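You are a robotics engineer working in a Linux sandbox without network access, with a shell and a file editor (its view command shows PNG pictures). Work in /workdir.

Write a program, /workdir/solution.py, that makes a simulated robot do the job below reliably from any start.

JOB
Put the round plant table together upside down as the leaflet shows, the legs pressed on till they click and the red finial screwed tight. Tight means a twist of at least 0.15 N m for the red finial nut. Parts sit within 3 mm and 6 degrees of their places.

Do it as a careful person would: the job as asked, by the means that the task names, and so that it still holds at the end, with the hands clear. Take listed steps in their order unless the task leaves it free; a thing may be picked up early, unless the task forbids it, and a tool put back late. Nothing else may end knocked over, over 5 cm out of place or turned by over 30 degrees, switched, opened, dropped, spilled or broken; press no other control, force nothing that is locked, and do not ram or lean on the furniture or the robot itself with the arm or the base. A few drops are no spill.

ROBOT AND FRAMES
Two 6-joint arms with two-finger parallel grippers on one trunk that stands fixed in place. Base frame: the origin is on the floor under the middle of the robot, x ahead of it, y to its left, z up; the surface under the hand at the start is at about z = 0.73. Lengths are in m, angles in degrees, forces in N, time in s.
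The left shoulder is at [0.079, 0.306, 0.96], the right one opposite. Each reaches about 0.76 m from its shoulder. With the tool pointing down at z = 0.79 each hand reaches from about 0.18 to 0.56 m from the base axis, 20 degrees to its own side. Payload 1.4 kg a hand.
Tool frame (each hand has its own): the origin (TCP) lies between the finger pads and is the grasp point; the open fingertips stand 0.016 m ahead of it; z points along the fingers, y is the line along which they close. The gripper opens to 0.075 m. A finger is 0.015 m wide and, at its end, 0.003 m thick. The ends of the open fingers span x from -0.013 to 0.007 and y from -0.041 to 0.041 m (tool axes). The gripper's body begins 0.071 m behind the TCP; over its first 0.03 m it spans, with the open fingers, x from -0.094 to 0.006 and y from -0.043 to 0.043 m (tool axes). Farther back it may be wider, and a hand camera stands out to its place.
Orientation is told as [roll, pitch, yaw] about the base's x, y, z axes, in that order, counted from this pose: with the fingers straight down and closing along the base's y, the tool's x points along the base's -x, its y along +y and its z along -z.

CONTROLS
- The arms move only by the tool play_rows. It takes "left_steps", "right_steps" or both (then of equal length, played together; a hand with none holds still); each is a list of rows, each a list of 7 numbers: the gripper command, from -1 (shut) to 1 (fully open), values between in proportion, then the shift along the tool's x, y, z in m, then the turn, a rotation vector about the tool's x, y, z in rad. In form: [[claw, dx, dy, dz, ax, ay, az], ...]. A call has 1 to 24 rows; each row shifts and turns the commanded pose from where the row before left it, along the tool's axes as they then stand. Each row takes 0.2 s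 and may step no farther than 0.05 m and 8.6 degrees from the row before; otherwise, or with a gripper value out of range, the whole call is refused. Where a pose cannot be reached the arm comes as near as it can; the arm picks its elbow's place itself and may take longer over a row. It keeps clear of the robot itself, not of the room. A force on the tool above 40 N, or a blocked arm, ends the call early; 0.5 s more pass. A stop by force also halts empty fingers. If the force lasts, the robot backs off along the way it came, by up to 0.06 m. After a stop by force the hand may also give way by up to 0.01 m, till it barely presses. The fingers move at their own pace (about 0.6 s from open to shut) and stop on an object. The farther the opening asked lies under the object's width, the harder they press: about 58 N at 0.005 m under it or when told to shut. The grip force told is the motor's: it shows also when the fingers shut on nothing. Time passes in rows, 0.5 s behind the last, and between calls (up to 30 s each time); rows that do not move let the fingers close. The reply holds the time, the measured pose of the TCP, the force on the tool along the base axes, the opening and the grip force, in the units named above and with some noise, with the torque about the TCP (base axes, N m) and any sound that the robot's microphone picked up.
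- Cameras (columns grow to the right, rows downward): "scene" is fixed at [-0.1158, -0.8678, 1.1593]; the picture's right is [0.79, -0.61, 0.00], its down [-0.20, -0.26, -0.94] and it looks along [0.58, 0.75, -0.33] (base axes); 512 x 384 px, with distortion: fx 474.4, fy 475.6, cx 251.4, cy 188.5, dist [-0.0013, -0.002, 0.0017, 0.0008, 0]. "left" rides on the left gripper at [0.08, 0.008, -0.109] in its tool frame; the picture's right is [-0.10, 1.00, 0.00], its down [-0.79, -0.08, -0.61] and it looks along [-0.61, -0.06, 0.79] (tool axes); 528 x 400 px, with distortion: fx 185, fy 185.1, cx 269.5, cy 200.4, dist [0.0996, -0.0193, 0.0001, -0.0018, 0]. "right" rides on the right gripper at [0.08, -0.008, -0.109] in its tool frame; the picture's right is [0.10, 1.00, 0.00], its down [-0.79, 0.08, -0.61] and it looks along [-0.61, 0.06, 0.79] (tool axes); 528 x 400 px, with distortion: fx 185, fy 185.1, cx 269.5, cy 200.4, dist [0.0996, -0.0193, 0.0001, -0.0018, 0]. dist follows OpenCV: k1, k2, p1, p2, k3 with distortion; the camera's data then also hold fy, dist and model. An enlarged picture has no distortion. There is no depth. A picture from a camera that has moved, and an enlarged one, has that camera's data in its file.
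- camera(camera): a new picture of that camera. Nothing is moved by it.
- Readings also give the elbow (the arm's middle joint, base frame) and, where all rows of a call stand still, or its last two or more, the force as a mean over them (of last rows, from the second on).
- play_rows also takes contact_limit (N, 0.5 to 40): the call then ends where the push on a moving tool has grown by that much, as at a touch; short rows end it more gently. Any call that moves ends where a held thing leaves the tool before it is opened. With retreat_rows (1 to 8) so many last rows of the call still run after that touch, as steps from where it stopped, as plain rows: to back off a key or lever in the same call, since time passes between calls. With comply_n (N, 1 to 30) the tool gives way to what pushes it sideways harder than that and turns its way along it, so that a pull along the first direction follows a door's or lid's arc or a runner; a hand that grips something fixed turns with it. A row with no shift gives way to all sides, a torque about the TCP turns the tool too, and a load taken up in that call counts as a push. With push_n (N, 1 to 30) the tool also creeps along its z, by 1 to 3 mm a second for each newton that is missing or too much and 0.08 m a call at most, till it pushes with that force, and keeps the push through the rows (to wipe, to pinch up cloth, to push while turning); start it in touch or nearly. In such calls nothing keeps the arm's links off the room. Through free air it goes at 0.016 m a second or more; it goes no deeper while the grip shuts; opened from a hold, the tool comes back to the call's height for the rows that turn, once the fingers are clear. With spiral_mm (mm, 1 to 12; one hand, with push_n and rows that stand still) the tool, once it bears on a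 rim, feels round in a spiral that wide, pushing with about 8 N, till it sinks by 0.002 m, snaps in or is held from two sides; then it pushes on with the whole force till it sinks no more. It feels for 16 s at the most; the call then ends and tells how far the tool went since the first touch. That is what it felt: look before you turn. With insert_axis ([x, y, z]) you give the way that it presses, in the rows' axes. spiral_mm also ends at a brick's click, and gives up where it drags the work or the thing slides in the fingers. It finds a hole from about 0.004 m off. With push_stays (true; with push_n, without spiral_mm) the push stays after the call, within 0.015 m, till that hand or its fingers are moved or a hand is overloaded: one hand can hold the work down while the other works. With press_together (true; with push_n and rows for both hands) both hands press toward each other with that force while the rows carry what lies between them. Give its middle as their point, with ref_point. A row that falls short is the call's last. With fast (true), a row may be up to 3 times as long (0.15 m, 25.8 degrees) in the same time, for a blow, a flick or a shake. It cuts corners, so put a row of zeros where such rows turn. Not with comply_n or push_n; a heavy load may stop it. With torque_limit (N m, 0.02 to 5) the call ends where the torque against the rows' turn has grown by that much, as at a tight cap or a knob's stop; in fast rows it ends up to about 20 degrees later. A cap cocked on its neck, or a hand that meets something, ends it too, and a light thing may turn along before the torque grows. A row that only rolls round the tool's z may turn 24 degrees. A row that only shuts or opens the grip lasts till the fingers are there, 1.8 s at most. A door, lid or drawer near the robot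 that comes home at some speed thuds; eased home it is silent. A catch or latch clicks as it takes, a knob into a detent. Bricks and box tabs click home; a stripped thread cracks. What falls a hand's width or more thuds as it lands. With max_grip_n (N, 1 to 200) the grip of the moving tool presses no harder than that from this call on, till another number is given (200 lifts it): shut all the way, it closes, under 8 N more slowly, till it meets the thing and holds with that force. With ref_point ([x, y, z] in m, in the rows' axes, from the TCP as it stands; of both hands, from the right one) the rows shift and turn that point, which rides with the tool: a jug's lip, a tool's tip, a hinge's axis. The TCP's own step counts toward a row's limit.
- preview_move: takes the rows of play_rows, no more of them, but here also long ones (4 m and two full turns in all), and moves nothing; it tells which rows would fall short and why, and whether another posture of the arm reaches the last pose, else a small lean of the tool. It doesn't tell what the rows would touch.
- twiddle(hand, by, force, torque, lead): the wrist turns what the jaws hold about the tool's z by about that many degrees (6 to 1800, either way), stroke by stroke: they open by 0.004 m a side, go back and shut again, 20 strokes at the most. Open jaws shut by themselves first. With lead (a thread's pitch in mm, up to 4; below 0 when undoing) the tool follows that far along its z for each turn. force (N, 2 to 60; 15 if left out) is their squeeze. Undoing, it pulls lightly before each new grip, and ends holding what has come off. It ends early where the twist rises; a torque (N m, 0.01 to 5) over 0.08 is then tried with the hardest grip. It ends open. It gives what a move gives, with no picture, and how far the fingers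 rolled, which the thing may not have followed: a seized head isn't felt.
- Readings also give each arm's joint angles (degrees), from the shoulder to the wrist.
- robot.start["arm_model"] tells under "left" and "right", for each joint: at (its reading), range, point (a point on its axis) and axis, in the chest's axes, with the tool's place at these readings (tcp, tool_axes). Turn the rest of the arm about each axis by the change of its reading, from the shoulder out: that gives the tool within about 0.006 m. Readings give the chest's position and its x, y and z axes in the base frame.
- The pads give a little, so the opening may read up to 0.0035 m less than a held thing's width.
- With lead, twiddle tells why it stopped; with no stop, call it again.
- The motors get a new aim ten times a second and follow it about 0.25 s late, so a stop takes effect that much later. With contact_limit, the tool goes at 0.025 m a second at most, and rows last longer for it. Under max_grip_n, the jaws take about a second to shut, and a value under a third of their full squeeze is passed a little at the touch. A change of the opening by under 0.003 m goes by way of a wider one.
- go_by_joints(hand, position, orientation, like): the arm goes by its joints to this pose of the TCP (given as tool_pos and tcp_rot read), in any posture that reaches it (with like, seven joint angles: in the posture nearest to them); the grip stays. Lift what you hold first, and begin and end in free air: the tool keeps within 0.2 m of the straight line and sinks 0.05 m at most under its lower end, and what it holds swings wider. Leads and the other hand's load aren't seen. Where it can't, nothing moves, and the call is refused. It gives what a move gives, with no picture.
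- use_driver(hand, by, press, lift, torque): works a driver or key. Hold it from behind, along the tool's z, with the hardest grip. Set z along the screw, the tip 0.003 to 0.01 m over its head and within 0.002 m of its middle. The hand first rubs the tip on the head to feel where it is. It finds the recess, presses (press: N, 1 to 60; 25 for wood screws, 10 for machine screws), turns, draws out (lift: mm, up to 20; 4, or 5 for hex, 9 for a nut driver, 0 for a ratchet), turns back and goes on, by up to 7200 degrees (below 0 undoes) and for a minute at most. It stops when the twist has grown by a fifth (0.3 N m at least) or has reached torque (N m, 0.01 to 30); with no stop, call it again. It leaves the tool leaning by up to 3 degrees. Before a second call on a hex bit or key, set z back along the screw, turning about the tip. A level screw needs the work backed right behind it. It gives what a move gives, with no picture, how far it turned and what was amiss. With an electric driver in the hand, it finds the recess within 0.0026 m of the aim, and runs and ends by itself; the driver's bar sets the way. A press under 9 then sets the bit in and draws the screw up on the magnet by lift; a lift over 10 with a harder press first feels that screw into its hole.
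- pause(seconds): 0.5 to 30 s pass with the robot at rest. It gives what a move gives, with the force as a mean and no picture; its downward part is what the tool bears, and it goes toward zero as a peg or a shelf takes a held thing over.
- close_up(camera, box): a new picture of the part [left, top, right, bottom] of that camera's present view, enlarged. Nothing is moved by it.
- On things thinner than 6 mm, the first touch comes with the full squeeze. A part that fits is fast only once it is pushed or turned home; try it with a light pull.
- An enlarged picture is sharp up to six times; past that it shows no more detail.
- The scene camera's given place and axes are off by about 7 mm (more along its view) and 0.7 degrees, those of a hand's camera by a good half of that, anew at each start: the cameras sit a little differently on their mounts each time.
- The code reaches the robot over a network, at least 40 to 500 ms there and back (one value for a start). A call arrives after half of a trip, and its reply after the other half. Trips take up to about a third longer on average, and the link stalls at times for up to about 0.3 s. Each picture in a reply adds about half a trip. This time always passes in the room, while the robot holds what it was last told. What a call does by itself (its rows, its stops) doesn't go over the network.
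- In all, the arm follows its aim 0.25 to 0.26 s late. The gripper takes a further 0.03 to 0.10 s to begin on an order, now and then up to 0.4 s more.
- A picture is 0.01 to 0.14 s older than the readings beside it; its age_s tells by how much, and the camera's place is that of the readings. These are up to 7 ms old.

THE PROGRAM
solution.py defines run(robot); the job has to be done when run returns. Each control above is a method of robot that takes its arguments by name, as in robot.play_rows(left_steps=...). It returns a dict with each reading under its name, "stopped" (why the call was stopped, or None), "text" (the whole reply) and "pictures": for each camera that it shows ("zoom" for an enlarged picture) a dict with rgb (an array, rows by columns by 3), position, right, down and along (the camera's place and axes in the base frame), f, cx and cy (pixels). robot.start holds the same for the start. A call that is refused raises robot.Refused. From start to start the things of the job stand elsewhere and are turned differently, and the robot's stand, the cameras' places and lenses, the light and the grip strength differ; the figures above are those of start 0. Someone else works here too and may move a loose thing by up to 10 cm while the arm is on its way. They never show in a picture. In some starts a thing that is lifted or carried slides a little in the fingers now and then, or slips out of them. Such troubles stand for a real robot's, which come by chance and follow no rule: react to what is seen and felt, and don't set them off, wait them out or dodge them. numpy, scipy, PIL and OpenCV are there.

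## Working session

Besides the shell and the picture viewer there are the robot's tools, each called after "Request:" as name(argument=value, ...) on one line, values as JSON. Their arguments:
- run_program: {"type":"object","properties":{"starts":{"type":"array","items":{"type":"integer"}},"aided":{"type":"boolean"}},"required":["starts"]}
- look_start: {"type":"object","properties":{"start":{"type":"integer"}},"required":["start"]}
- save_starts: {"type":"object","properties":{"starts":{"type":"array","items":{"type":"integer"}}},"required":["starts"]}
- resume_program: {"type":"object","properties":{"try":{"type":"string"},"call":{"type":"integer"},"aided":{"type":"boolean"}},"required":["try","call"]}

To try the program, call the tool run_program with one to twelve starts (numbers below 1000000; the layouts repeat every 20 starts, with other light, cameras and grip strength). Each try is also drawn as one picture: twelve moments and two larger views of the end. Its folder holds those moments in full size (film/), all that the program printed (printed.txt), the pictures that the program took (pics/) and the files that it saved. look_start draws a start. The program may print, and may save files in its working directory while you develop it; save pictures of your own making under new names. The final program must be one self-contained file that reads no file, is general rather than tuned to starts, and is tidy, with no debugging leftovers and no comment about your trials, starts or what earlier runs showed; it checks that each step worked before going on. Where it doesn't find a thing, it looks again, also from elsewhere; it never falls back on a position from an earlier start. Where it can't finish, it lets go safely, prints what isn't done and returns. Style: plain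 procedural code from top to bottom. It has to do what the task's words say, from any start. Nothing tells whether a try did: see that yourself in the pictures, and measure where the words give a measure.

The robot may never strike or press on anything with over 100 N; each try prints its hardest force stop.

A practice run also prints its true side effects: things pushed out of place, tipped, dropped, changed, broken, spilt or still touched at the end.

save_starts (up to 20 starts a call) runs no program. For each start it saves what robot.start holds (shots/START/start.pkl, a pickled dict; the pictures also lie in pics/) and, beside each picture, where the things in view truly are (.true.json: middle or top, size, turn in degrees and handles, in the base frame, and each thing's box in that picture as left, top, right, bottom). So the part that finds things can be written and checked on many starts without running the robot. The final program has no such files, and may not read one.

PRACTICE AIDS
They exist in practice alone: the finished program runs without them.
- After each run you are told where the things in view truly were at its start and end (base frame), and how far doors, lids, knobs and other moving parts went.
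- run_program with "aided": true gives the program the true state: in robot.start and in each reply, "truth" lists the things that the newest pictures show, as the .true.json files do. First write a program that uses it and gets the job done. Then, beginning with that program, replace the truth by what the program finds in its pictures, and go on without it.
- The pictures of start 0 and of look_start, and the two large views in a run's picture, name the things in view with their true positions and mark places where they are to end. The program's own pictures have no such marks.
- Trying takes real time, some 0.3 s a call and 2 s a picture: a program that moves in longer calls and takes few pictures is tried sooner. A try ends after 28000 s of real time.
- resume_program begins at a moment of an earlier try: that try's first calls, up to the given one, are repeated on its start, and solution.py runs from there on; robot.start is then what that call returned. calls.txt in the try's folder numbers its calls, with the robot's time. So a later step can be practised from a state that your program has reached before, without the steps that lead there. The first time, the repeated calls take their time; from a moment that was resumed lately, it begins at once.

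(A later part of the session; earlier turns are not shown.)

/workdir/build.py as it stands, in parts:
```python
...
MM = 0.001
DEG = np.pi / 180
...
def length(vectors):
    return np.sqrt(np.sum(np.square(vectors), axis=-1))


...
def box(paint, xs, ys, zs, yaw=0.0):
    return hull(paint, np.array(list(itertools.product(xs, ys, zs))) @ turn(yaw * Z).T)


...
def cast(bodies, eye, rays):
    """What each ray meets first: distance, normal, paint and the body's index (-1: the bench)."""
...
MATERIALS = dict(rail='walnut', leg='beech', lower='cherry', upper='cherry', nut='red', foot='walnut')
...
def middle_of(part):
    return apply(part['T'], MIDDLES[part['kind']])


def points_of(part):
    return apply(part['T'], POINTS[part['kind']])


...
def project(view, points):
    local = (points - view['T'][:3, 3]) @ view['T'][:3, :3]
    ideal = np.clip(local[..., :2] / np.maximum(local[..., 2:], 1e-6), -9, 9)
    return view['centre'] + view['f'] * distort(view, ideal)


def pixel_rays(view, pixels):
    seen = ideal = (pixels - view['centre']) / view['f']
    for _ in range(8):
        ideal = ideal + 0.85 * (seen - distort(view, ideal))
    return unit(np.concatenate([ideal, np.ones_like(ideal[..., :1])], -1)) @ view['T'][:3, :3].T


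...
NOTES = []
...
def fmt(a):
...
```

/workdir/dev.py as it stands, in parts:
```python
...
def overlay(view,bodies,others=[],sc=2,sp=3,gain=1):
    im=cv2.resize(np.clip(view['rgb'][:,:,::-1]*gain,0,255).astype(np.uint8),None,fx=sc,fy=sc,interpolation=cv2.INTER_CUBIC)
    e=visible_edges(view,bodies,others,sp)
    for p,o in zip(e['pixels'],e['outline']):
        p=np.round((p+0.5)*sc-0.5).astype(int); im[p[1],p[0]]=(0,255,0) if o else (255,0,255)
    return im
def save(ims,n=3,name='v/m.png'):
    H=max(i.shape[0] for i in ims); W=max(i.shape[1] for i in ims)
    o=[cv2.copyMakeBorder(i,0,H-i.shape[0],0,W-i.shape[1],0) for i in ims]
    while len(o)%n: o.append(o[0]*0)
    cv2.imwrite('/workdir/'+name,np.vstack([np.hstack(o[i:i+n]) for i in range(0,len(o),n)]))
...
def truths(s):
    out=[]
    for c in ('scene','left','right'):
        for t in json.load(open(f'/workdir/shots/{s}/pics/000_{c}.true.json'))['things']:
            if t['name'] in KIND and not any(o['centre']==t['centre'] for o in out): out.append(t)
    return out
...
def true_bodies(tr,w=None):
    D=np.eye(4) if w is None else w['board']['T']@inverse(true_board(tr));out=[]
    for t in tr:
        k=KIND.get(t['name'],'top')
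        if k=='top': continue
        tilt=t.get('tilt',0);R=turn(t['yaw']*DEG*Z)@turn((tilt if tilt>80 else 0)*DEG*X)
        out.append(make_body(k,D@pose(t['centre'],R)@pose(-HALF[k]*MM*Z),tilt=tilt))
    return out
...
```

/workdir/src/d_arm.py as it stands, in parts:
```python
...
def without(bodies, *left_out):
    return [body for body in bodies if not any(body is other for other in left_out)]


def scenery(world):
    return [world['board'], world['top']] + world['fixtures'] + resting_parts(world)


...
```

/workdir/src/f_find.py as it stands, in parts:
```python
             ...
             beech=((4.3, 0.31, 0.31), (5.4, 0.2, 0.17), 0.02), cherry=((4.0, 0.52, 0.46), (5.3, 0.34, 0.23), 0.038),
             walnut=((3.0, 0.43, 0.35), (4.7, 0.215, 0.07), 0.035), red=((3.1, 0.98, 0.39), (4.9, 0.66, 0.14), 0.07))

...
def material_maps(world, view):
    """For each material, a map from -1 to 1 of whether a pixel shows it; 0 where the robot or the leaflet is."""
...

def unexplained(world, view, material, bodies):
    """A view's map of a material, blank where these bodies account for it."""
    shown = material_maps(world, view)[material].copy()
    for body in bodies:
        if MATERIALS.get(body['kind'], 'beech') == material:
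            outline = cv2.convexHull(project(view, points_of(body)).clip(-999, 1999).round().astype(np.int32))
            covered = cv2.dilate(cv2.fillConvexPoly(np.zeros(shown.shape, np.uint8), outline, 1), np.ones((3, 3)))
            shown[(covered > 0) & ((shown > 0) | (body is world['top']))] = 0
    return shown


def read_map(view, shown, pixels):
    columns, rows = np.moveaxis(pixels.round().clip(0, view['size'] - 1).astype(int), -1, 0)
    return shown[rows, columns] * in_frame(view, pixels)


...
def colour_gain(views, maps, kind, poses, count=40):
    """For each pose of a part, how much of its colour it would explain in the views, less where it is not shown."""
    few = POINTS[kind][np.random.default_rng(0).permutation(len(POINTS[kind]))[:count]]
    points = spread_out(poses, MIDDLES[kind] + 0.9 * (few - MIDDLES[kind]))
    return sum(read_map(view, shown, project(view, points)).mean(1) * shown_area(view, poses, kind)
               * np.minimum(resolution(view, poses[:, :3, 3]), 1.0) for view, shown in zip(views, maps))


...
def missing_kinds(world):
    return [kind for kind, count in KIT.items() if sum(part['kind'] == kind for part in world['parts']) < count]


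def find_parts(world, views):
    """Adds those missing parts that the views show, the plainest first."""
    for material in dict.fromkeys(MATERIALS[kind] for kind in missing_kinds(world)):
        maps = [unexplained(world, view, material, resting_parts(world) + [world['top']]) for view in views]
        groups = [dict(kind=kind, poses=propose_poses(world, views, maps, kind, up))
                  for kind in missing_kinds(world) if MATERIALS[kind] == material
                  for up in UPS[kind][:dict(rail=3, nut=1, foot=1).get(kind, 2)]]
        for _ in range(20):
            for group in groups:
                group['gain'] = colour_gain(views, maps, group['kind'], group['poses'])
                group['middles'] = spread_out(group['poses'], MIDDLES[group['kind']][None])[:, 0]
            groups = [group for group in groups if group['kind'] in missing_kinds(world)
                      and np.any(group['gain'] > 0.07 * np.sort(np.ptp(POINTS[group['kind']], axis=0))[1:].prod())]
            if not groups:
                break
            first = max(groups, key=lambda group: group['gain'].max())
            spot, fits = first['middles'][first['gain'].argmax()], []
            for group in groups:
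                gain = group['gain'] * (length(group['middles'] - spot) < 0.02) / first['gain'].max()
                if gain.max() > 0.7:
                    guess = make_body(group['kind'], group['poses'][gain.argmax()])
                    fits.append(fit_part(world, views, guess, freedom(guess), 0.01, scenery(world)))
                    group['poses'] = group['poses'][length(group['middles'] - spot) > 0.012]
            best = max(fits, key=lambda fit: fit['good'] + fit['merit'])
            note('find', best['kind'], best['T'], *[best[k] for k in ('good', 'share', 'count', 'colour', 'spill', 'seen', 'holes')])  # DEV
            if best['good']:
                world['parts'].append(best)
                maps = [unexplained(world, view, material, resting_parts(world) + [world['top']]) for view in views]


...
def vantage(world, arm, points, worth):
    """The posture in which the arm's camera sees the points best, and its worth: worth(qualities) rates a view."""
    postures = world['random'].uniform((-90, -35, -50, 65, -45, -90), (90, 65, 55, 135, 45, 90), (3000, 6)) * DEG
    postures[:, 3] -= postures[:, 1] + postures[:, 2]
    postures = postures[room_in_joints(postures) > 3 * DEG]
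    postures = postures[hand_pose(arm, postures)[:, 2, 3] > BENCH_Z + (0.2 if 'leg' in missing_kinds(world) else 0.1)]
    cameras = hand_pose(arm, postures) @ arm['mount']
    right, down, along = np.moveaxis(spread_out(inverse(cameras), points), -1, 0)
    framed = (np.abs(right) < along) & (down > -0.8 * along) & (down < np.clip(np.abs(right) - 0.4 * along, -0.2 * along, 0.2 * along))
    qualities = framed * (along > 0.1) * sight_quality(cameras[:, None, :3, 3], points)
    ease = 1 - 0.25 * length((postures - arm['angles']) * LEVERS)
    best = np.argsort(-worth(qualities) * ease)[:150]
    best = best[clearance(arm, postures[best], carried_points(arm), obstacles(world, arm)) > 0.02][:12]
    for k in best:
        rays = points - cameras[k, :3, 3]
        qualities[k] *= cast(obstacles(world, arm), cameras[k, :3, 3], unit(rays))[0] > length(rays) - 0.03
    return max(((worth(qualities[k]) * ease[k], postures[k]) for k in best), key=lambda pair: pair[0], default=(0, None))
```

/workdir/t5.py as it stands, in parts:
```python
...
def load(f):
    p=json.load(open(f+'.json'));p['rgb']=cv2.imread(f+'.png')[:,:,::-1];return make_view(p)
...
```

Request:
run_program(starts=[0,2,3,5,7,12,14,17])

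```text
start 0: the program ran to its end; ended at 26 s after 14 calls; force stops 0; side effects: none; picture: runs/009_start0/film.png
truly, at the start (base frame, m): walnut apron rail middle [0.58, -0.478, 0.751], turned 172.0 degrees; walnut bun foot middle [0.243, -0.015, 0.744], turned 17.0 degrees; walnut apron rail middle [0.548, -0.317, 0.754], turned 30.0 degrees; walnut bun foot middle [0.46, 0.361, 0.74], turned 6.0 degrees; walnut apron rail middle [0.443, -0.358, 0.754], turned 175.0 degrees; walnut bun foot middle [0.423, 0.18, 0.749], turned 14.0 degrees; walnut apron rail middle [0.578, -0.417, 0.751], turned 21.0 degrees; walnut bun foot middle [0.594, 0.216, 0.74], turned 19.0 degrees; stretcher with the stud middle [0.37, -0.355, 0.756], turned -90.0 degrees; stretcher with the middle hole middle [0.305, -0.355, 0.753], turned -90.0 degrees; turned table leg middle [0.49, 0.265, 0.817], turned -90.0 degrees; turned table leg middle [0.49, 0.203, 0.817], turned -90.0 degrees; turned table leg middle [0.49, 0.141, 0.817], turned -90.0 degrees; turned table leg middle [0.49, 0.079, 0.817], turned -90.0 degrees; red finial nut middle [0.259, 0.264, 0.748], turned -81.0 degrees; round plant table top middle [0.405, -0.09, 0.755], turned -90.0 degrees
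truly, at the end (base frame, m): walnut apron rail middle [0.58, -0.478, 0.751], turned 172.0 degrees; walnut bun foot middle [0.243, -0.015, 0.744], turned 17.0 degrees; walnut apron rail middle [0.548, -0.317, 0.754], turned 30.0 degrees; walnut bun foot middle [0.46, 0.361, 0.74], turned 6.0 degrees; walnut apron rail middle [0.443, -0.358, 0.754], turned 175.0 degrees; walnut bun foot middle [0.423, 0.18, 0.749], turned 14.0 degrees; walnut apron rail middle [0.578, -0.417, 0.751], turned 21.0 degrees; walnut bun foot middle [0.594, 0.216, 0.74], turned 19.0 degrees; stretcher with the stud middle [0.37, -0.355, 0.756], turned -90.0 degrees; stretcher with the middle hole middle [0.305, -0.355, 0.753], turned -90.0 degrees; turned table leg middle [0.49, 0.265, 0.817], turned -90.0 degrees; turned table leg middle [0.49, 0.203, 0.817], turned -90.0 degrees; turned table leg middle [0.49, 0.141, 0.817], turned -90.0 degrees; turned table leg middle [0.49, 0.079, 0.817], turned -90.0 degrees; red finial nut middle [0.259, 0.264, 0.748], turned -81.0 degrees; yellow cloth middle [0.56, 0.429, 0.746], its own corners [[0.547, 0.525, 0.731], [0.475, 0.428, 0.731], [0.547, 0.339, 0.738], [0.656, 0.505, 0.732]], 30% lying open
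['left 0 True', 'left 0 True', 'left 0 True', 'left 0 True', 'left 1 True'] 0.6281549550226541
calls 14 pics 7 real 36 cpu 2

start 2: the program ran to its end; ended at 19 s after 14 calls; force stops 0; side effects: none; picture: runs/009_start2/film.png
truly, at the start (base frame, m): walnut apron rail middle [0.415, -0.531, 0.736], turned -23.0 degrees; walnut bun foot middle [0.297, 0.374, 0.74], turned 74.0 degrees; walnut apron rail middle [0.396, -0.407, 0.754], turned 90.0 degrees; walnut bun foot middle [0.572, 0.289, 0.74], turned 46.0 degrees; walnut apron rail middle [0.256, -0.187, 0.754], turned 95.0 degrees; walnut bun foot middle [0.213, -0.106, 0.74], turned 38.0 degrees; walnut apron rail middle [0.452, -0.354, 0.754], turned 125.0 degrees; walnut bun foot middle [0.569, 0.109, 0.743], turned -67.0 degrees; stretcher with the stud middle [0.48, -0.263, 0.752], turned -4.0 degrees; stretcher with the middle hole middle [0.306, -0.318, 0.745], turned -179.0 degrees; turned table leg middle [0.49, 0.265, 0.817], turned -90.0 degrees; turned table leg middle [0.49, 0.203, 0.817], turned -90.0 degrees; turned table leg middle [0.49, 0.141, 0.817], turned -90.0 degrees; turned table leg middle [0.49, 0.079, 0.817], turned -90.0 degrees; red finial nut middle [0.566, 0.054, 0.743], turned -174.0 degrees; round plant table top middle [0.405, -0.09, 0.755], turned -90.0 degrees
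truly, at the end (base frame, m): walnut apron rail middle [0.415, -0.531, 0.736], turned -23.0 degrees; walnut bun foot middle [0.297, 0.374, 0.74], turned 74.0 degrees; walnut apron rail middle [0.396, -0.407, 0.754], turned 90.0 degrees; walnut bun foot middle [0.572, 0.289, 0.74], turned 46.0 degrees; walnut apron rail middle [0.256, -0.187, 0.754], turned 95.0 degrees; walnut bun foot middle [0.213, -0.106, 0.74], turned 38.0 degrees; walnut apron rail middle [0.452, -0.354, 0.754], turned 125.0 degrees; walnut bun foot middle [0.569, 0.109, 0.743], turned -67.0 degrees; stretcher with the stud middle [0.48, -0.263, 0.752], turned -4.0 degrees; stretcher with the middle hole middle [0.306, -0.318, 0.745], turned -179.0 degrees; turned table leg middle [0.49, 0.265, 0.817], turned -90.0 degrees; turned table leg middle [0.49, 0.203, 0.817], turned -90.0 degrees; turned table leg middle [0.49, 0.141, 0.817], turned -90.0 degrees; turned table leg middle [0.49, 0.079, 0.817], turned -90.0 degrees; red finial nut middle [0.566, 0.054, 0.743], turned -174.0 degrees; round plant table top middle [0.405, -0.09, 0.755], turned -90.0 degrees
['left 0 True', 'left 0 True', 'left 0 True', 'left 0 True', 'right 0 True'] 0.6648529337713944
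calls 14 pics 7 real 27 cpu 2

start 3: the program ran to its end; ended at 22 s after 14 calls; force stops 0; side effects: none; picture: runs/009_start3/film.png
truly, at the start (base frame, m): walnut apron rail middle [0.579, -0.245, 0.745], turned -90.0 degrees; walnut bun foot middle [0.564, 0.217, 0.744], turned 25.0 degrees; walnut apron rail middle [0.529, -0.516, 0.736], turned 16.0 degrees; walnut bun foot middle [0.536, 0.161, 0.749], turned 0.0 degrees; walnut apron rail middle [0.576, -0.425, 0.736], turned -93.0 degrees; walnut bun foot middle [0.313, 0.076, 0.749], turned 53.0 degrees; walnut apron rail middle [0.363, -0.247, 0.754], turned 10.0 degrees; walnut bun foot middle [0.443, 0.203, 0.749], turned -171.0 degrees; stretcher with the stud middle [0.206, -0.263, 0.739], turned 88.0 degrees; stretcher with the middle hole middle [0.353, -0.396, 0.746], turned -124.0 degrees; turned table leg middle [0.49, 0.265, 0.817], turned -90.0 degrees; turned table leg middle [0.49, 0.203, 0.817], turned -90.0 degrees; turned table leg middle [0.49, 0.141, 0.817], turned -90.0 degrees; turned table leg middle [0.49, 0.079, 0.817], turned -90.0 degrees; red finial nut middle [0.352, 0.368, 0.739], turned 99.0 degrees; round plant table top middle [0.405, -0.09, 0.755], turned -90.0 degrees
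truly, at the end (base frame, m): walnut apron rail middle [0.579, -0.245, 0.745], turned -90.0 degrees; walnut apron rail middle [0.529, -0.516, 0.736], turned 16.0 degrees; walnut apron rail middle [0.576, -0.425, 0.736], turned -93.0 degrees; walnut bun foot middle [0.313, 0.076, 0.749], turned 53.0 degrees; walnut apron rail middle [0.363, -0.247, 0.754], turned 10.0 degrees; walnut bun foot middle [0.443, 0.203, 0.749], turned -171.0 degrees; stretcher with the stud middle [0.206, -0.263, 0.739], turned 88.0 degrees; stretcher with the middle hole middle [0.353, -0.396, 0.746], turned -124.0 degrees; turned table leg middle [0.49, 0.265, 0.817], turned -90.0 degrees; turned table leg middle [0.49, 0.203, 0.817], turned -90.0 degrees; turned table leg middle [0.49, 0.141, 0.817], turned -90.0 degrees; turned table leg middle [0.49, 0.079, 0.817], turned -90.0 degrees; red finial nut middle [0.352, 0.368, 0.739], turned 99.0 degrees; round plant table top middle [0.405, -0.09, 0.755], turned -90.0 degrees; plant table parts board middle [0.405, -0.09, 0.74], turned -90.0 degrees
['right 1 True', 'left 0 True', 'left 0 True', 'right 3 True', 'left 0 True'] 0.7005119655896972
calls 14 pics 7 real 31 cpu 3

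start 5: the program ran to its end; ended at 23 s after 14 calls; force stops 0; side effects: none; picture: runs/009_start5/film.png
truly, at the start (base frame, m): walnut apron rail middle [0.316, -0.319, 0.736], turned -77.0 degrees; walnut bun foot middle [0.45, 0.151, 0.749], turned 176.0 degrees; walnut apron rail middle [0.625, -0.477, 0.754], turned 47.0 degrees; walnut bun foot middle [0.468, 0.353, 0.74], turned -105.0 degrees; walnut apron rail middle [0.682, -0.332, 0.736], turned 77.0 degrees; walnut bun foot middle [0.529, 0.117, 0.749], turned 118.0 degrees; walnut apron rail middle [0.517, -0.268, 0.754], turned -108.0 degrees; walnut bun foot middle [0.673, 0.018, 0.74], turned -103.0 degrees; stretcher with the stud middle [0.47, -0.355, 0.756], turned -90.0 degrees; stretcher with the middle hole middle [0.405, -0.355, 0.753], turned -90.0 degrees; turned table leg middle [0.59, 0.265, 0.817], turned -90.0 degrees; turned table leg middle [0.59, 0.203, 0.817], turned -90.0 degrees; turned table leg middle [0.59, 0.141, 0.817], turned -90.0 degrees; turned table leg middle [0.59, 0.079, 0.817], turned -90.0 degrees; red finial nut middle [0.318, 0.092, 0.739], turned 46.0 degrees; round plant table top middle [0.505, -0.09, 0.755], turned -90.0 degrees
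truly, at the end (base frame, m): walnut apron rail middle [0.316, -0.319, 0.736], turned -77.0 degrees; walnut bun foot middle [0.45, 0.151, 0.749], turned 176.0 degrees; walnut apron rail middle [0.625, -0.477, 0.754], turned 47.0 degrees; walnut bun foot middle [0.468, 0.353, 0.74], turned -105.0 degrees; walnut apron rail middle [0.682, -0.332, 0.736], turned 77.0 degrees; walnut bun foot middle [0.529, 0.117, 0.749], turned 118.0 degrees; walnut apron rail middle [0.517, -0.268, 0.754], turned -108.0 degrees; walnut bun foot middle [0.673, 0.018, 0.74], turned -103.0 degrees; stretcher with the stud middle [0.47, -0.355, 0.756], turned -90.0 degrees; stretcher with the middle hole middle [0.405, -0.355, 0.753], turned -90.0 degrees; turned table leg middle [0.59, 0.265, 0.817], turned -90.0 degrees; turned table leg middle [0.59, 0.203, 0.817], turned -90.0 degrees; turned table leg middle [0.59, 0.141, 0.817], turned -90.0 degrees; turned table leg middle [0.59, 0.079, 0.817], turned -90.0 degrees; red finial nut middle [0.318, 0.092, 0.739], turned 46.0 degrees; round plant table top middle [0.505, -0.09, 0.755], turned -90.0 degrees
['left 1 True', 'right 0 True', 'left 1 True', 'left 0 True', 'left 0 True'] 0.6189538305964254
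calls 14 pics 7 real 31 cpu 3

start 7: the program ran to its end; ended at 19 s after 14 calls; force stops 0; side effects: none; picture: runs/009_start7/film.png
truly, at the start (base frame, m): walnut apron rail middle [0.22, 0.208, 0.75], turned 20.0 degrees; walnut bun foot middle [0.216, 0.482, 0.74], turned 172.0 degrees; walnut apron rail middle [0.444, -0.047, 0.753], turned 127.0 degrees; walnut bun foot middle [0.573, 0.531, 0.74], turned 18.0 degrees; walnut apron rail middle [0.458, 0.197, 0.754], turned 164.0 degrees; walnut bun foot middle [0.223, 0.388, 0.74], turned 37.0 degrees; walnut apron rail middle [0.686, -0.001, 0.745], turned 126.0 degrees; walnut bun foot middle [0.572, 0.364, 0.74], turned 18.0 degrees; stretcher with the stud middle [0.37, 0.095, 0.756], turned -90.0 degrees; stretcher with the middle hole middle [0.305, 0.095, 0.753], turned -90.0 degrees; turned table leg middle [0.49, 0.715, 0.817], turned -90.0 degrees; turned table leg middle [0.49, 0.653, 0.817], turned -90.0 degrees; turned table leg middle [0.49, 0.591, 0.817], turned -90.0 degrees; turned table leg middle [0.49, 0.529, 0.817], turned -90.0 degrees; red finial nut middle [0.277, 0.62, 0.748], turned -27.0 degrees; round plant table top middle [0.405, 0.36, 0.755], turned -90.0 degrees
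truly, at the end (base frame, m): walnut apron rail middle [0.22, 0.208, 0.75], turned 20.0 degrees; walnut bun foot middle [0.216, 0.482, 0.74], turned 172.0 degrees; walnut apron rail middle [0.444, -0.047, 0.753], turned 127.0 degrees; walnut bun foot middle [0.573, 0.531, 0.74], turned 18.0 degrees; walnut apron rail middle [0.458, 0.197, 0.754], turned 164.0 degrees; walnut bun foot middle [0.223, 0.388, 0.74], turned 37.0 degrees; walnut apron rail middle [0.686, -0.001, 0.745], turned 126.0 degrees; walnut bun foot middle [0.572, 0.364, 0.74], turned 18.0 degrees; stretcher with the stud middle [0.37, 0.095, 0.756], turned -90.0 degrees; stretcher with the middle hole middle [0.305, 0.095, 0.753], turned -90.0 degrees; turned table leg middle [0.49, 0.715, 0.817], turned -90.0 degrees; turned table leg middle [0.49, 0.653, 0.817], turned -90.0 degrees; turned table leg middle [0.49, 0.591, 0.817], turned -90.0 degrees; turned table leg middle [0.49, 0.529, 0.817], turned -90.0 degrees; red finial nut middle [0.277, 0.62, 0.748], turned -27.0 degrees; round plant table top middle [0.405, 0.36, 0.755], turned -90.0 degrees
['right 3 True', 'left 0 True', 'right 0 True', 'right 0 True', 'right 0 True'] 0.5987154442416835
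calls 14 pics 7 real 31 cpu 3

start 12: the program ran to its end; ended at 25 s after 14 calls; force stops 0; side effects: none; picture: runs/009_start12/film.png
truly, at the start (base frame, m): walnut apron rail middle [0.49, -0.32, 0.754], turned -114.0 degrees; walnut bun foot middle [0.42, 0.227, 0.749], turned 143.0 degrees; walnut apron rail middle [0.337, -0.359, 0.745], turned -85.0 degrees; walnut bun foot middle [0.43, 0.324, 0.743], turned -70.0 degrees; walnut apron rail middle [0.721, -0.381, 0.745], turned -144.0 degrees; walnut bun foot middle [0.489, 0.244, 0.749], turned -139.0 degrees; walnut apron rail middle [0.525, -0.465, 0.754], turned 0.0 degrees; walnut bun foot middle [0.673, 0.179, 0.74], turned -165.0 degrees; stretcher with the stud middle [0.384, -0.244, 0.748], turned 177.0 degrees; stretcher with the middle hole middle [0.397, -0.381, 0.753], turned 85.0 degrees; turned table leg middle [0.59, 0.265, 0.817], turned -90.0 degrees; turned table leg middle [0.59, 0.203, 0.817], turned -90.0 degrees; turned table leg middle [0.59, 0.141, 0.817], turned -90.0 degrees; turned table leg middle [0.59, 0.079, 0.817], turned -90.0 degrees; red finial nut middle [0.486, 0.365, 0.739], turned -147.0 degrees; round plant table top middle [0.505, -0.09, 0.755], turned -90.0 degrees
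truly, at the end (base frame, m): walnut apron rail middle [0.49, -0.32, 0.754], turned -114.0 degrees; walnut bun foot middle [0.42, 0.227, 0.749], turned 143.0 degrees; walnut apron rail middle [0.337, -0.359, 0.745], turned -85.0 degrees; walnut bun foot middle [0.43, 0.324, 0.743], turned -70.0 degrees; walnut apron rail middle [0.721, -0.381, 0.745], turned -144.0 degrees; walnut bun foot middle [0.489, 0.244, 0.749], turned -139.0 degrees; walnut apron rail middle [0.525, -0.465, 0.754], turned 0.0 degrees; walnut bun foot middle [0.673, 0.179, 0.74], turned -165.0 degrees; stretcher with the stud middle [0.384, -0.244, 0.748], turned 177.0 degrees; stretcher with the middle hole middle [0.397, -0.381, 0.753], turned 85.0 degrees; turned table leg middle [0.59, 0.265, 0.817], turned -90.0 degrees; turned table leg middle [0.59, 0.203, 0.817], turned -90.0 degrees; turned table leg middle [0.59, 0.141, 0.817], turned -90.0 degrees; turned table leg middle [0.59, 0.079, 0.817], turned -90.0 degrees; red finial nut middle [0.486, 0.365, 0.739], turned -147.0 degrees; yellow cloth middle [0.66, 0.43, 0.746], its own corners [[0.647, 0.525, 0.731], [0.575, 0.428, 0.731], [0.647, 0.339, 0.738], [0.756, 0.505, 0.732]], 30% lying open
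['right 0 True', 'left 0 True', 'left 1 True', 'left 0 True', 'right 0 True'] 0.6148242437621629
calls 14 pics 7 real 34 cpu 3

start 14: the program ran to its end; ended at 24 s after 14 calls; force stops 0; side effects: none; picture: runs/009_start14/film.png
truly, at the start (base frame, m): walnut apron rail middle [0.588, -0.108, 0.736], turned -83.0 degrees; walnut bun foot middle [0.293, 0.091, 0.749], turned 0.0 degrees; walnut apron rail middle [0.249, -0.341, 0.753], turned 128.0 degrees; walnut bun foot middle [0.481, 0.376, 0.74], turned 171.0 degrees; walnut apron rail middle [0.583, 0.021, 0.736], turned 77.0 degrees; walnut bun foot middle [0.353, 0.198, 0.749], turned -91.0 degrees; walnut apron rail middle [0.579, -0.495, 0.736], turned -98.0 degrees; walnut bun foot middle [0.377, 0.095, 0.749], turned -117.0 degrees; stretcher with the stud middle [0.348, -0.337, 0.753], turned 91.0 degrees; stretcher with the middle hole middle [0.22, -0.101, 0.736], turned 79.0 degrees; turned table leg middle [0.49, 0.265, 0.817], turned -90.0 degrees; turned table leg middle [0.49, 0.203, 0.817], turned -90.0 degrees; turned table leg middle [0.49, 0.141, 0.817], turned -90.0 degrees; turned table leg middle [0.49, 0.079, 0.817], turned -90.0 degrees; red finial nut middle [0.279, 0.282, 0.748], turned -139.0 degrees; round plant table top middle [0.405, -0.09, 0.755], turned -90.0 degrees
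truly, at the end (base frame, m): walnut apron rail middle [0.588, -0.108, 0.736], turned -83.0 degrees; walnut bun foot middle [0.293, 0.091, 0.749], turned 0.0 degrees; walnut apron rail middle [0.249, -0.341, 0.753], turned 128.0 degrees; walnut bun foot middle [0.481, 0.376, 0.74], turned 171.0 degrees; walnut apron rail middle [0.583, 0.021, 0.736], turned 77.0 degrees; walnut bun foot middle [0.353, 0.198, 0.749], turned -91.0 degrees; walnut apron rail middle [0.579, -0.495, 0.736], turned -98.0 degrees; walnut bun foot middle [0.377, 0.095, 0.749], turned -117.0 degrees; stretcher with the stud middle [0.348, -0.337, 0.753], turned 91.0 degrees; stretcher with the middle hole middle [0.22, -0.101, 0.736], turned 79.0 degrees; turned table leg middle [0.49, 0.265, 0.817], turned -90.0 degrees; turned table leg middle [0.49, 0.203, 0.817], turned -90.0 degrees; turned table leg middle [0.49, 0.141, 0.817], turned -90.0 degrees; turned table leg middle [0.49, 0.079, 0.817], turned -90.0 degrees; red finial nut middle [0.279, 0.282, 0.748], turned -139.0 degrees; yellow cloth middle [0.56, 0.429, 0.746], its own corners [[0.547, 0.525, 0.731], [0.475, 0.428, 0.731], [0.547, 0.339, 0.738], [0.656, 0.505, 0.732]], 30% lying open
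['left 0 True', 'left 0 True', 'left 0 True', 'left 0 True', 'left 2 True'] 0.6035629988480846
calls 14 pics 7 real 32 cpu 2

start 17: the program ran to its end; ended at 23 s after 15 calls; force stops 0; side effects: none; picture: runs/009_start17/film.png
truly, at the start (base frame, m): walnut apron rail middle [0.566, 0.109, 0.745], turned -28.0 degrees; walnut bun foot middle [0.353, 0.586, 0.749], turned -18.0 degrees; walnut apron rail middle [0.282, 0.175, 0.754], turned 84.0 degrees; walnut bun foot middle [0.229, 0.483, 0.74], turned -92.0 degrees; walnut apron rail middle [0.226, 0.247, 0.754], turned -83.0 degrees; walnut bun foot middle [0.3, 0.631, 0.749], turned -125.0 degrees; walnut apron rail middle [0.453, 0.24, 0.754], turned 166.0 degrees; walnut bun foot middle [0.243, 0.365, 0.749], turned -133.0 degrees; stretcher with the stud middle [0.325, 0.184, 0.756], turned 78.0 degrees; stretcher with the middle hole middle [0.253, 0.172, 0.753], turned -102.0 degrees; turned table leg middle [0.563, 0.739, 0.817], turned -102.0 degrees; turned table leg middle [0.55, 0.679, 0.817], turned -102.0 degrees; turned table leg middle [0.537, 0.618, 0.817], turned -102.0 degrees; turned table leg middle [0.524, 0.557, 0.817], turned -102.0 degrees; red finial nut middle [0.631, 0.76, 0.748], turned -174.0 degrees; round plant table top middle [0.406, 0.41, 0.755], turned -102.0 degrees
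truly, at the end (base frame, m): walnut apron rail middle [0.566, 0.109, 0.745], turned -28.0 degrees; walnut bun foot middle [0.353, 0.586, 0.749], turned -18.0 degrees; walnut apron rail middle [0.282, 0.175, 0.754], turned 84.0 degrees; walnut bun foot middle [0.229, 0.483, 0.74], turned -92.0 degrees; walnut apron rail middle [0.226, 0.247, 0.754], turned -83.0 degrees; walnut bun foot middle [0.3, 0.631, 0.749], turned -125.0 degrees; walnut apron rail middle [0.453, 0.24, 0.754], turned 166.0 degrees; walnut bun foot middle [0.243, 0.365, 0.749], turned -133.0 degrees; stretcher with the stud middle [0.325, 0.184, 0.756], turned 78.0 degrees; stretcher with the middle hole middle [0.253, 0.172, 0.753], turned -102.0 degrees; turned table leg middle [0.563, 0.739, 0.817], turned -102.0 degrees; turned table leg middle [0.55, 0.679, 0.817], turned -102.0 degrees; turned table leg middle [0.537, 0.618, 0.817], turned -102.0 degrees; turned table leg middle [0.524, 0.557, 0.817], turned -102.0 degrees; red finial nut middle [0.631, 0.76, 0.748], turned -174.0 degrees; round plant table top middle [0.406, 0.41, 0.755], turned -102.0 degrees
['right 4 True', 'right 0 True', 'left 0 True', 'right 0 True', 'left 0 True'] 0.6269077830493545
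calls 15 pics 7 real 32 cpu 2
```

```bash
cd /workdir && sed -i "s/qualities\[k\] \*= cast(obstacles(world, arm), /qualities[k] *= cast(without(obstacles(world, arm), *world['unknown']), /" src/f_find.py && cat >> dev.py <<'E'
def load_world(f):
    w=pickle.load(open(f,'rb'))
    for v in w['views']: v['rgb']=np.float32(v['rgb'])
    return w
def compare(w,s):
    P=true_bodies(truths(s%20),w);out=[];used=[]
    for p in P:
        c=[q for q in w['parts'] if q['kind']==p['kind']]
        q=min(c,key=lambda q:length(middle_of(q)-middle_of(p)),default=None)
        e=99 if q is None else length(middle_of(q)-middle_of(p))/MM
        if e>15: out.append('MISS %s(%d,%d)'%(p['kind'],*middle_of(p)[:2]*1000));continue
        used.append(q);tl=np.arccos(q['T'][2,2])/DEG
        if e>3 or abs(tl-p['tilt'])>8: out.append('%s(%d,%d) e%.0f T%d/%d'%(p['kind'],*middle_of(p)[:2]*1000,e,tl,p['tilt']))
    return '; '.join(out+['FALSE %s%s'%(q['kind'],fmt(q['T'])) for q in without(w['parts'],*used)])
E
cat > t12.py <<'E'
from dev import *
for s in map(int,sys.argv[1:] or (0,2,3,5,7,12,14,17)):
    w=load_world(f'runs/009_start{s}/world.pkl');t=time.time();NOTES.clear()
    find_parts(w,w['views'])
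    print(s,'%.1fs'%(time.time()-t),len(NOTES),compare(w,s))
if len(sys.argv)==2:
    print('\n'.join(NOTES));save([overlay(v,w['parts'],scenery(w)+v['hands'],sc=1) for v in w['views'][:1]+w['views'][3:]])
E
python3 t12.py; python3 t12.py 2
```

```text
0 6.3s 19 foot(243,-15) e2 T3/28; MISS foot(595,213)
2 4.8s 14 MISS foot(293,375); MISS foot(569,292); MISS rail(256,-185); MISS foot(567,112); lower(481,-260) e5 T19/19; MISS nut(564,57); FALSE foot<270.8 -622.0 729.1 yaw 0.0 tilt 5.0>
3 6.3s 22 MISS foot(565,217); MISS foot(536,161); rail(574,-424) e3 T74/90; MISS lower(205,-261)
5 6.6s 15 foot(463,351) e1 T8/180; rail(686,-330) e4 T72/90; MISS foot(673,19); nut(317,88) e4 T1/180
7 6.0s 13 MISS foot(570,535); rail(680,3) e5 T45/0; MISS foot(568,368); MISS leg(487,596); MISS leg(487,534); FALSE leg<533.5 597.8 738.5 yaw 0.5 tilt 2.2>; FALSE leg<532.5 527.4 737.1 yaw -1.1 tilt 2.4>
12 4.6s 13 MISS foot(487,244); MISS foot(671,180); MISS leg(588,266); MISS leg(588,204); MISS leg(588,142); MISS leg(589,80)
14 5.4s 15 rail(580,21) e1 T70/90; rail(579,-494) e6 T88/90
17 7.0s 28 MISS foot(354,585); MISS foot(230,482); MISS rail(227,246); MISS foot(301,630); MISS nut(632,759); FALSE rail<130.8 48.8 751.4 yaw 90.0 tilt 111.5>
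2 5.2s 14 MISS foot(293,375); MISS foot(569,292); MISS rail(256,-185); MISS foot(567,112); lower(481,-260) e5 T19/19; MISS nut(564,57); FALSE foot<270.8 -622.0 729.1 yaw 0.0 tilt 5.0>
0 0s find rail <411.0 -542.0 736.8 yaw 157.2 tilt 90.6> True 0.784 94.9 0.839 0 1 -1.64
0 0s find rail <453.6 -351.2 738.3 yaw 125.9 tilt 0.6> True 0.804 70.8 0.594 0.0106 1 0
0 0s find rail <398.1 -404.7 738.7 yaw 89.6 tilt 1.4> True 0.911 65.6 0.779 0 1 0
0 0s find foot <293.3 -630.4 728.9 yaw 1.2 tilt 10.1> False 0.666 10.7 0.371 0.19 1 0
0 0s find foot <270.8 -622.0 729.1 yaw 0.0 tilt 5.0> True 0.742 13.4 0.122 0.136 1 0
0 0s find foot <303.6 -625.3 730.2 yaw 0.6 tilt 6.3> False 0.554 12.7 0.23 0.125 1 0
0 0s find foot <212.9 -105.3 729.4 yaw -0.0 tilt 0.5> True 0.878 33.4 0.437 0 1 0
0 0s find foot <260.3 -212.7 743.5 yaw 0.8 tilt 14.0> False 0.603 29 0.0043 0.107 1 0
0 0s find leg <488.0 206.2 739.4 yaw 0.0 tilt 0.1> True 0.827 224 0.247 0.117 1 0
0 0s find leg <488.8 144.2 738.9 yaw -0.0 tilt 0.1> True 0.824 267 0.263 0.104 1 0
0 0s find leg <489.1 82.1 739.1 yaw -0.0 tilt 0.1> True 0.86 296 0.162 0.0089 1 0
0 0s find leg <487.5 268.6 739.6 yaw 0.0 tilt 0.1> True 0.836 197 0.0769 0.00408 1 0
0 0s find upper <307.3 -316.4 738.6 yaw 1.1 tilt 0.1> True 0.913 291 0.688 0 1 7.32
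0 0s find lower <476.3 -262.9 743.5 yaw 176.1 tilt 19.6> True 0.663 263 0.534 0.00364 1 2.27
```

View /workdir/v/m.png

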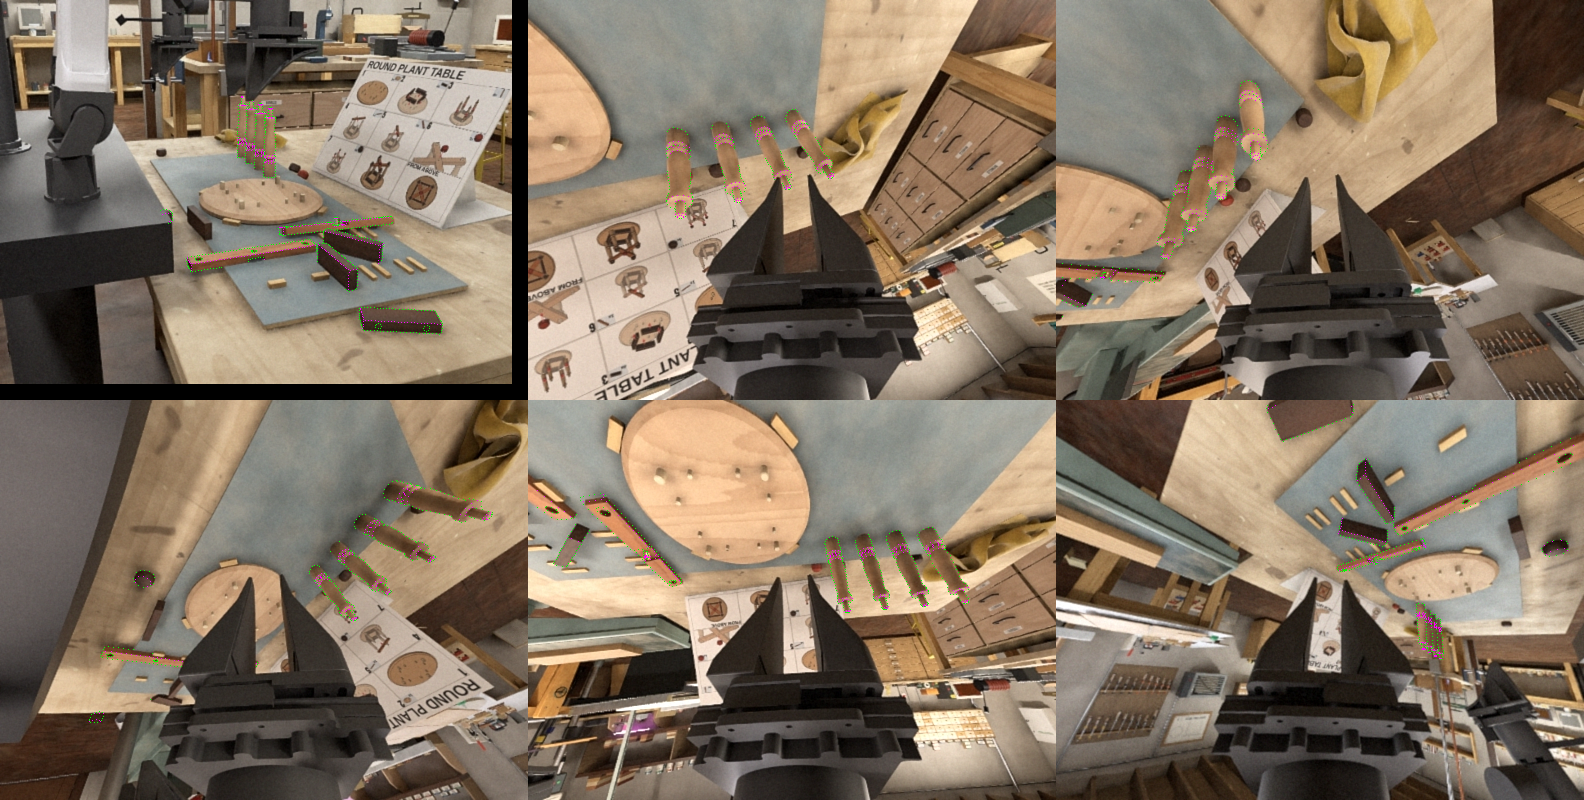

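```bash
cd /workdir && python3 - <<'E'
s=open('src/f_find.py').read()
a=s.index("def unexplained"); b=s.index('def read_map')
s=s[:a]+'''def unexplained(world, view, material, bodies):
    """A view's map of a material, blank where these bodies account for it or may hide it."""
    shown = material_maps(world, view)[material].copy()
    for body in bodies:
        alike = MATERIALS.get(body['kind'], 'beech') == material
        if alike or body is not world['top']:
            outline = cv2.convexHull(project(view, points_of(body)).clip(-999, 1999).round().astype(np.int32))
            covered = cv2.dilate(cv2.fillConvexPoly(np.zeros(shown.shape, np.uint8), outline, 1), np.ones((3, 3)))
            shown[(covered > 0) & ((shown < 0) | alike)] = 0
    return shown


'''+s[b:]
s=s.replace('''MIDDLES[kind] + 0.9 * (few''','''MIDDLES[kind] + (0.75 if kind in ('nut', 'foot') else 0.92) * (few''')
s=s.replace('''    return sum(read_map(view, shown, project(view, points)).mean(1) * shown_area''','''    return sum(np.maximum(read_map(view, shown, project(view, points)).mean(1), -0.5) * shown_area''')
s=s.replace("walnut=((3.0, 0.43, 0.35), (4.7, 0.215, 0.07), 0.035)","walnut=((3.0, 0.45, 0.36), (4.85, 0.175, 0.05), 0.037)")
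s=s.replace("for material in dict.fromkeys(MATERIALS[kind] for kind in missing_kinds(world)):","for material in sorted({MATERIALS[kind] for kind in missing_kinds(world)}):")
open('src/f_find.py','w').write(s)
E
cat > t13.py <<'E'
from dev import *
ims=[]
for s in (0,2,3,5,7,12,14,17):
    w=load_world(f'runs/009_start{s}/world.pkl');P=true_bodies(truths(s),w);o=[]
    bench=dict(solids=[box('bench',(-240,170),(-520,420),(-1,0))],T=w['board']['T'])
    for v in w['views']:
        px=np.stack(np.meshgrid(*[np.arange(0,n,2) for n in v['size']]),-1).astype(float)
        B=P+[w['top'],bench]+scenery(w)[:1]+w['fixtures']+v['hands']
        d,n,p,ow=cast(B,v['T'][:3,3],pixel_rays(v,px).reshape(-1,3));ow=ow.reshape(px.shape[:2])
        l=np.log(v['rgb'][::2,::2]*w['gains'][v['camera']]+8);f=np.dstack([l.mean(2),-np.diff(l,axis=2)])
        r=[]
        for m in (np.isin(ow,[i for i,b in enumerate(P) if b['kind']=='leg']),ow==len(P),ow==len(P)+1):
            m=cv2.erode(np.uint8(m),np.ones((2,2)))>0;r+=list(np.median(f[m],0)) if m.sum()>20 else [np.nan]*3
        o.append(r)
    if s in(12,7): print(np.array(o))
    print(s,np.nanmean(o,0),np.nanstd(o,0))
E
python3 t13.py; python3 t12.py
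```

```text
0 [4.81 0.26 0.26 5.16 0.21 0.19 5.11 0.15 0.17] [0.2  0.02 0.03 0.05 0.01 0.02 0.08 0.01 0.02]
2 [4.67 0.26 0.27 5.15 0.19 0.19 5.1  0.14 0.17] [0.14 0.02 0.02 0.08 0.02 0.02 0.12 0.02 0.02]
3 [4.71 0.26 0.27 5.15 0.2  0.2  5.1  0.15 0.18] [0.21 0.02 0.01 0.08 0.02 0.01 0.08 0.02 0.01]
5 [4.78 0.27 0.26 5.14 0.21 0.19 5.15 0.16 0.16] [0.04 0.01 0.01 0.06 0.02 0.01 0.03 0.02 0.01]
[[4.66 0.25 0.27 5.3  0.17 0.17 5.13 0.13 0.16]
 [4.89 0.22 0.22 5.27 0.18 0.17 4.9  0.14 0.16]
 [4.82 0.26 0.24 5.27 0.21 0.17 5.23 0.16 0.15]
 [ nan  nan  nan 5.34 0.16 0.15 5.21 0.13 0.15]
 [4.57 0.28 0.27 5.2  0.2  0.17 4.95 0.16 0.16]
 [4.73 0.24 0.24 5.13 0.19 0.17 4.86 0.14 0.16]
 [ nan  nan  nan 5.5  0.17 0.15 5.33 0.13 0.15]
 [ nan  nan  nan 5.36 0.18 0.18 5.12 0.14 0.16]]
7 [4.73 0.25 0.25 5.3  0.18 0.16 5.09 0.14 0.15] [0.11 0.02 0.02 0.1  0.01 0.01 0.16 0.01 0.  ]
[[4.67 0.25 0.26 5.07 0.16 0.15 5.05 0.12 0.16]
 [4.76 0.23 0.26 5.11 0.18 0.2  5.19 0.12 0.17]
 [4.96 0.22 0.23 5.12 0.2  0.2  5.12 0.15 0.19]
 [ nan  nan  nan  nan  nan  nan 5.21 0.11 0.16]
 [4.79 0.26 0.28 5.1  0.21 0.22 5.06 0.15 0.19]
 [4.77 0.26 0.28 5.14 0.21 0.21 5.14 0.15 0.19]
 [4.79 0.25 0.27 5.01 0.21 0.21 5.16 0.14 0.18]
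 [4.72 0.22 0.25 5.11 0.17 0.18 5.19 0.12 0.17]]
12 [4.78 0.24 0.26 5.1  0.19 0.2  5.14 0.13 0.18] [0.08 0.02 0.02 0.04 0.02 0.02 0.06 0.02 0.01]
14 [4.7  0.27 0.28 5.08 0.22 0.2  5.   0.17 0.19] [0.14 0.01 0.02 0.05 0.01 0.01 0.1  0.01 0.01]
17 [4.96 0.25 0.24 5.28 0.18 0.16 5.1  0.15 0.16] [0.07 0.02 0.01 0.04 0.02 0.03 0.12 0.01 0.01]
0 6.9s 16 foot(243,-15) e2 T3/28
2 6.4s 24 MISS foot(293,375); MISS rail(256,-185); foot(567,112) e1 T14/24; nut(564,57) e2 T11/30; FALSE foot<258.9 -624.5 728.0 yaw 0.9 tilt 6.5>
3 7.1s 21 foot(565,217) e3 T4/50; rail(574,-424) e3 T74/90; MISS lower(205,-261)
5 8.1s 18 foot(463,351) e1 T8/180; nut(317,88) e4 T1/180
7 7.5s 16 MISS leg(487,596); FALSE leg<533.5 597.8 738.5 yaw 0.5 tilt 2.2>
12 5.3s 18 MISS foot(487,244); MISS foot(671,180); MISS leg(588,266); MISS leg(588,204); MISS leg(588,142); MISS leg(589,80)
14 6.3s 15 rail(580,21) e1 T69/90
17 8.8s 29 MISS foot(354,585); MISS rail(227,246); FALSE rail<130.8 48.8 751.4 yaw 90.0 tilt 111.5>
```

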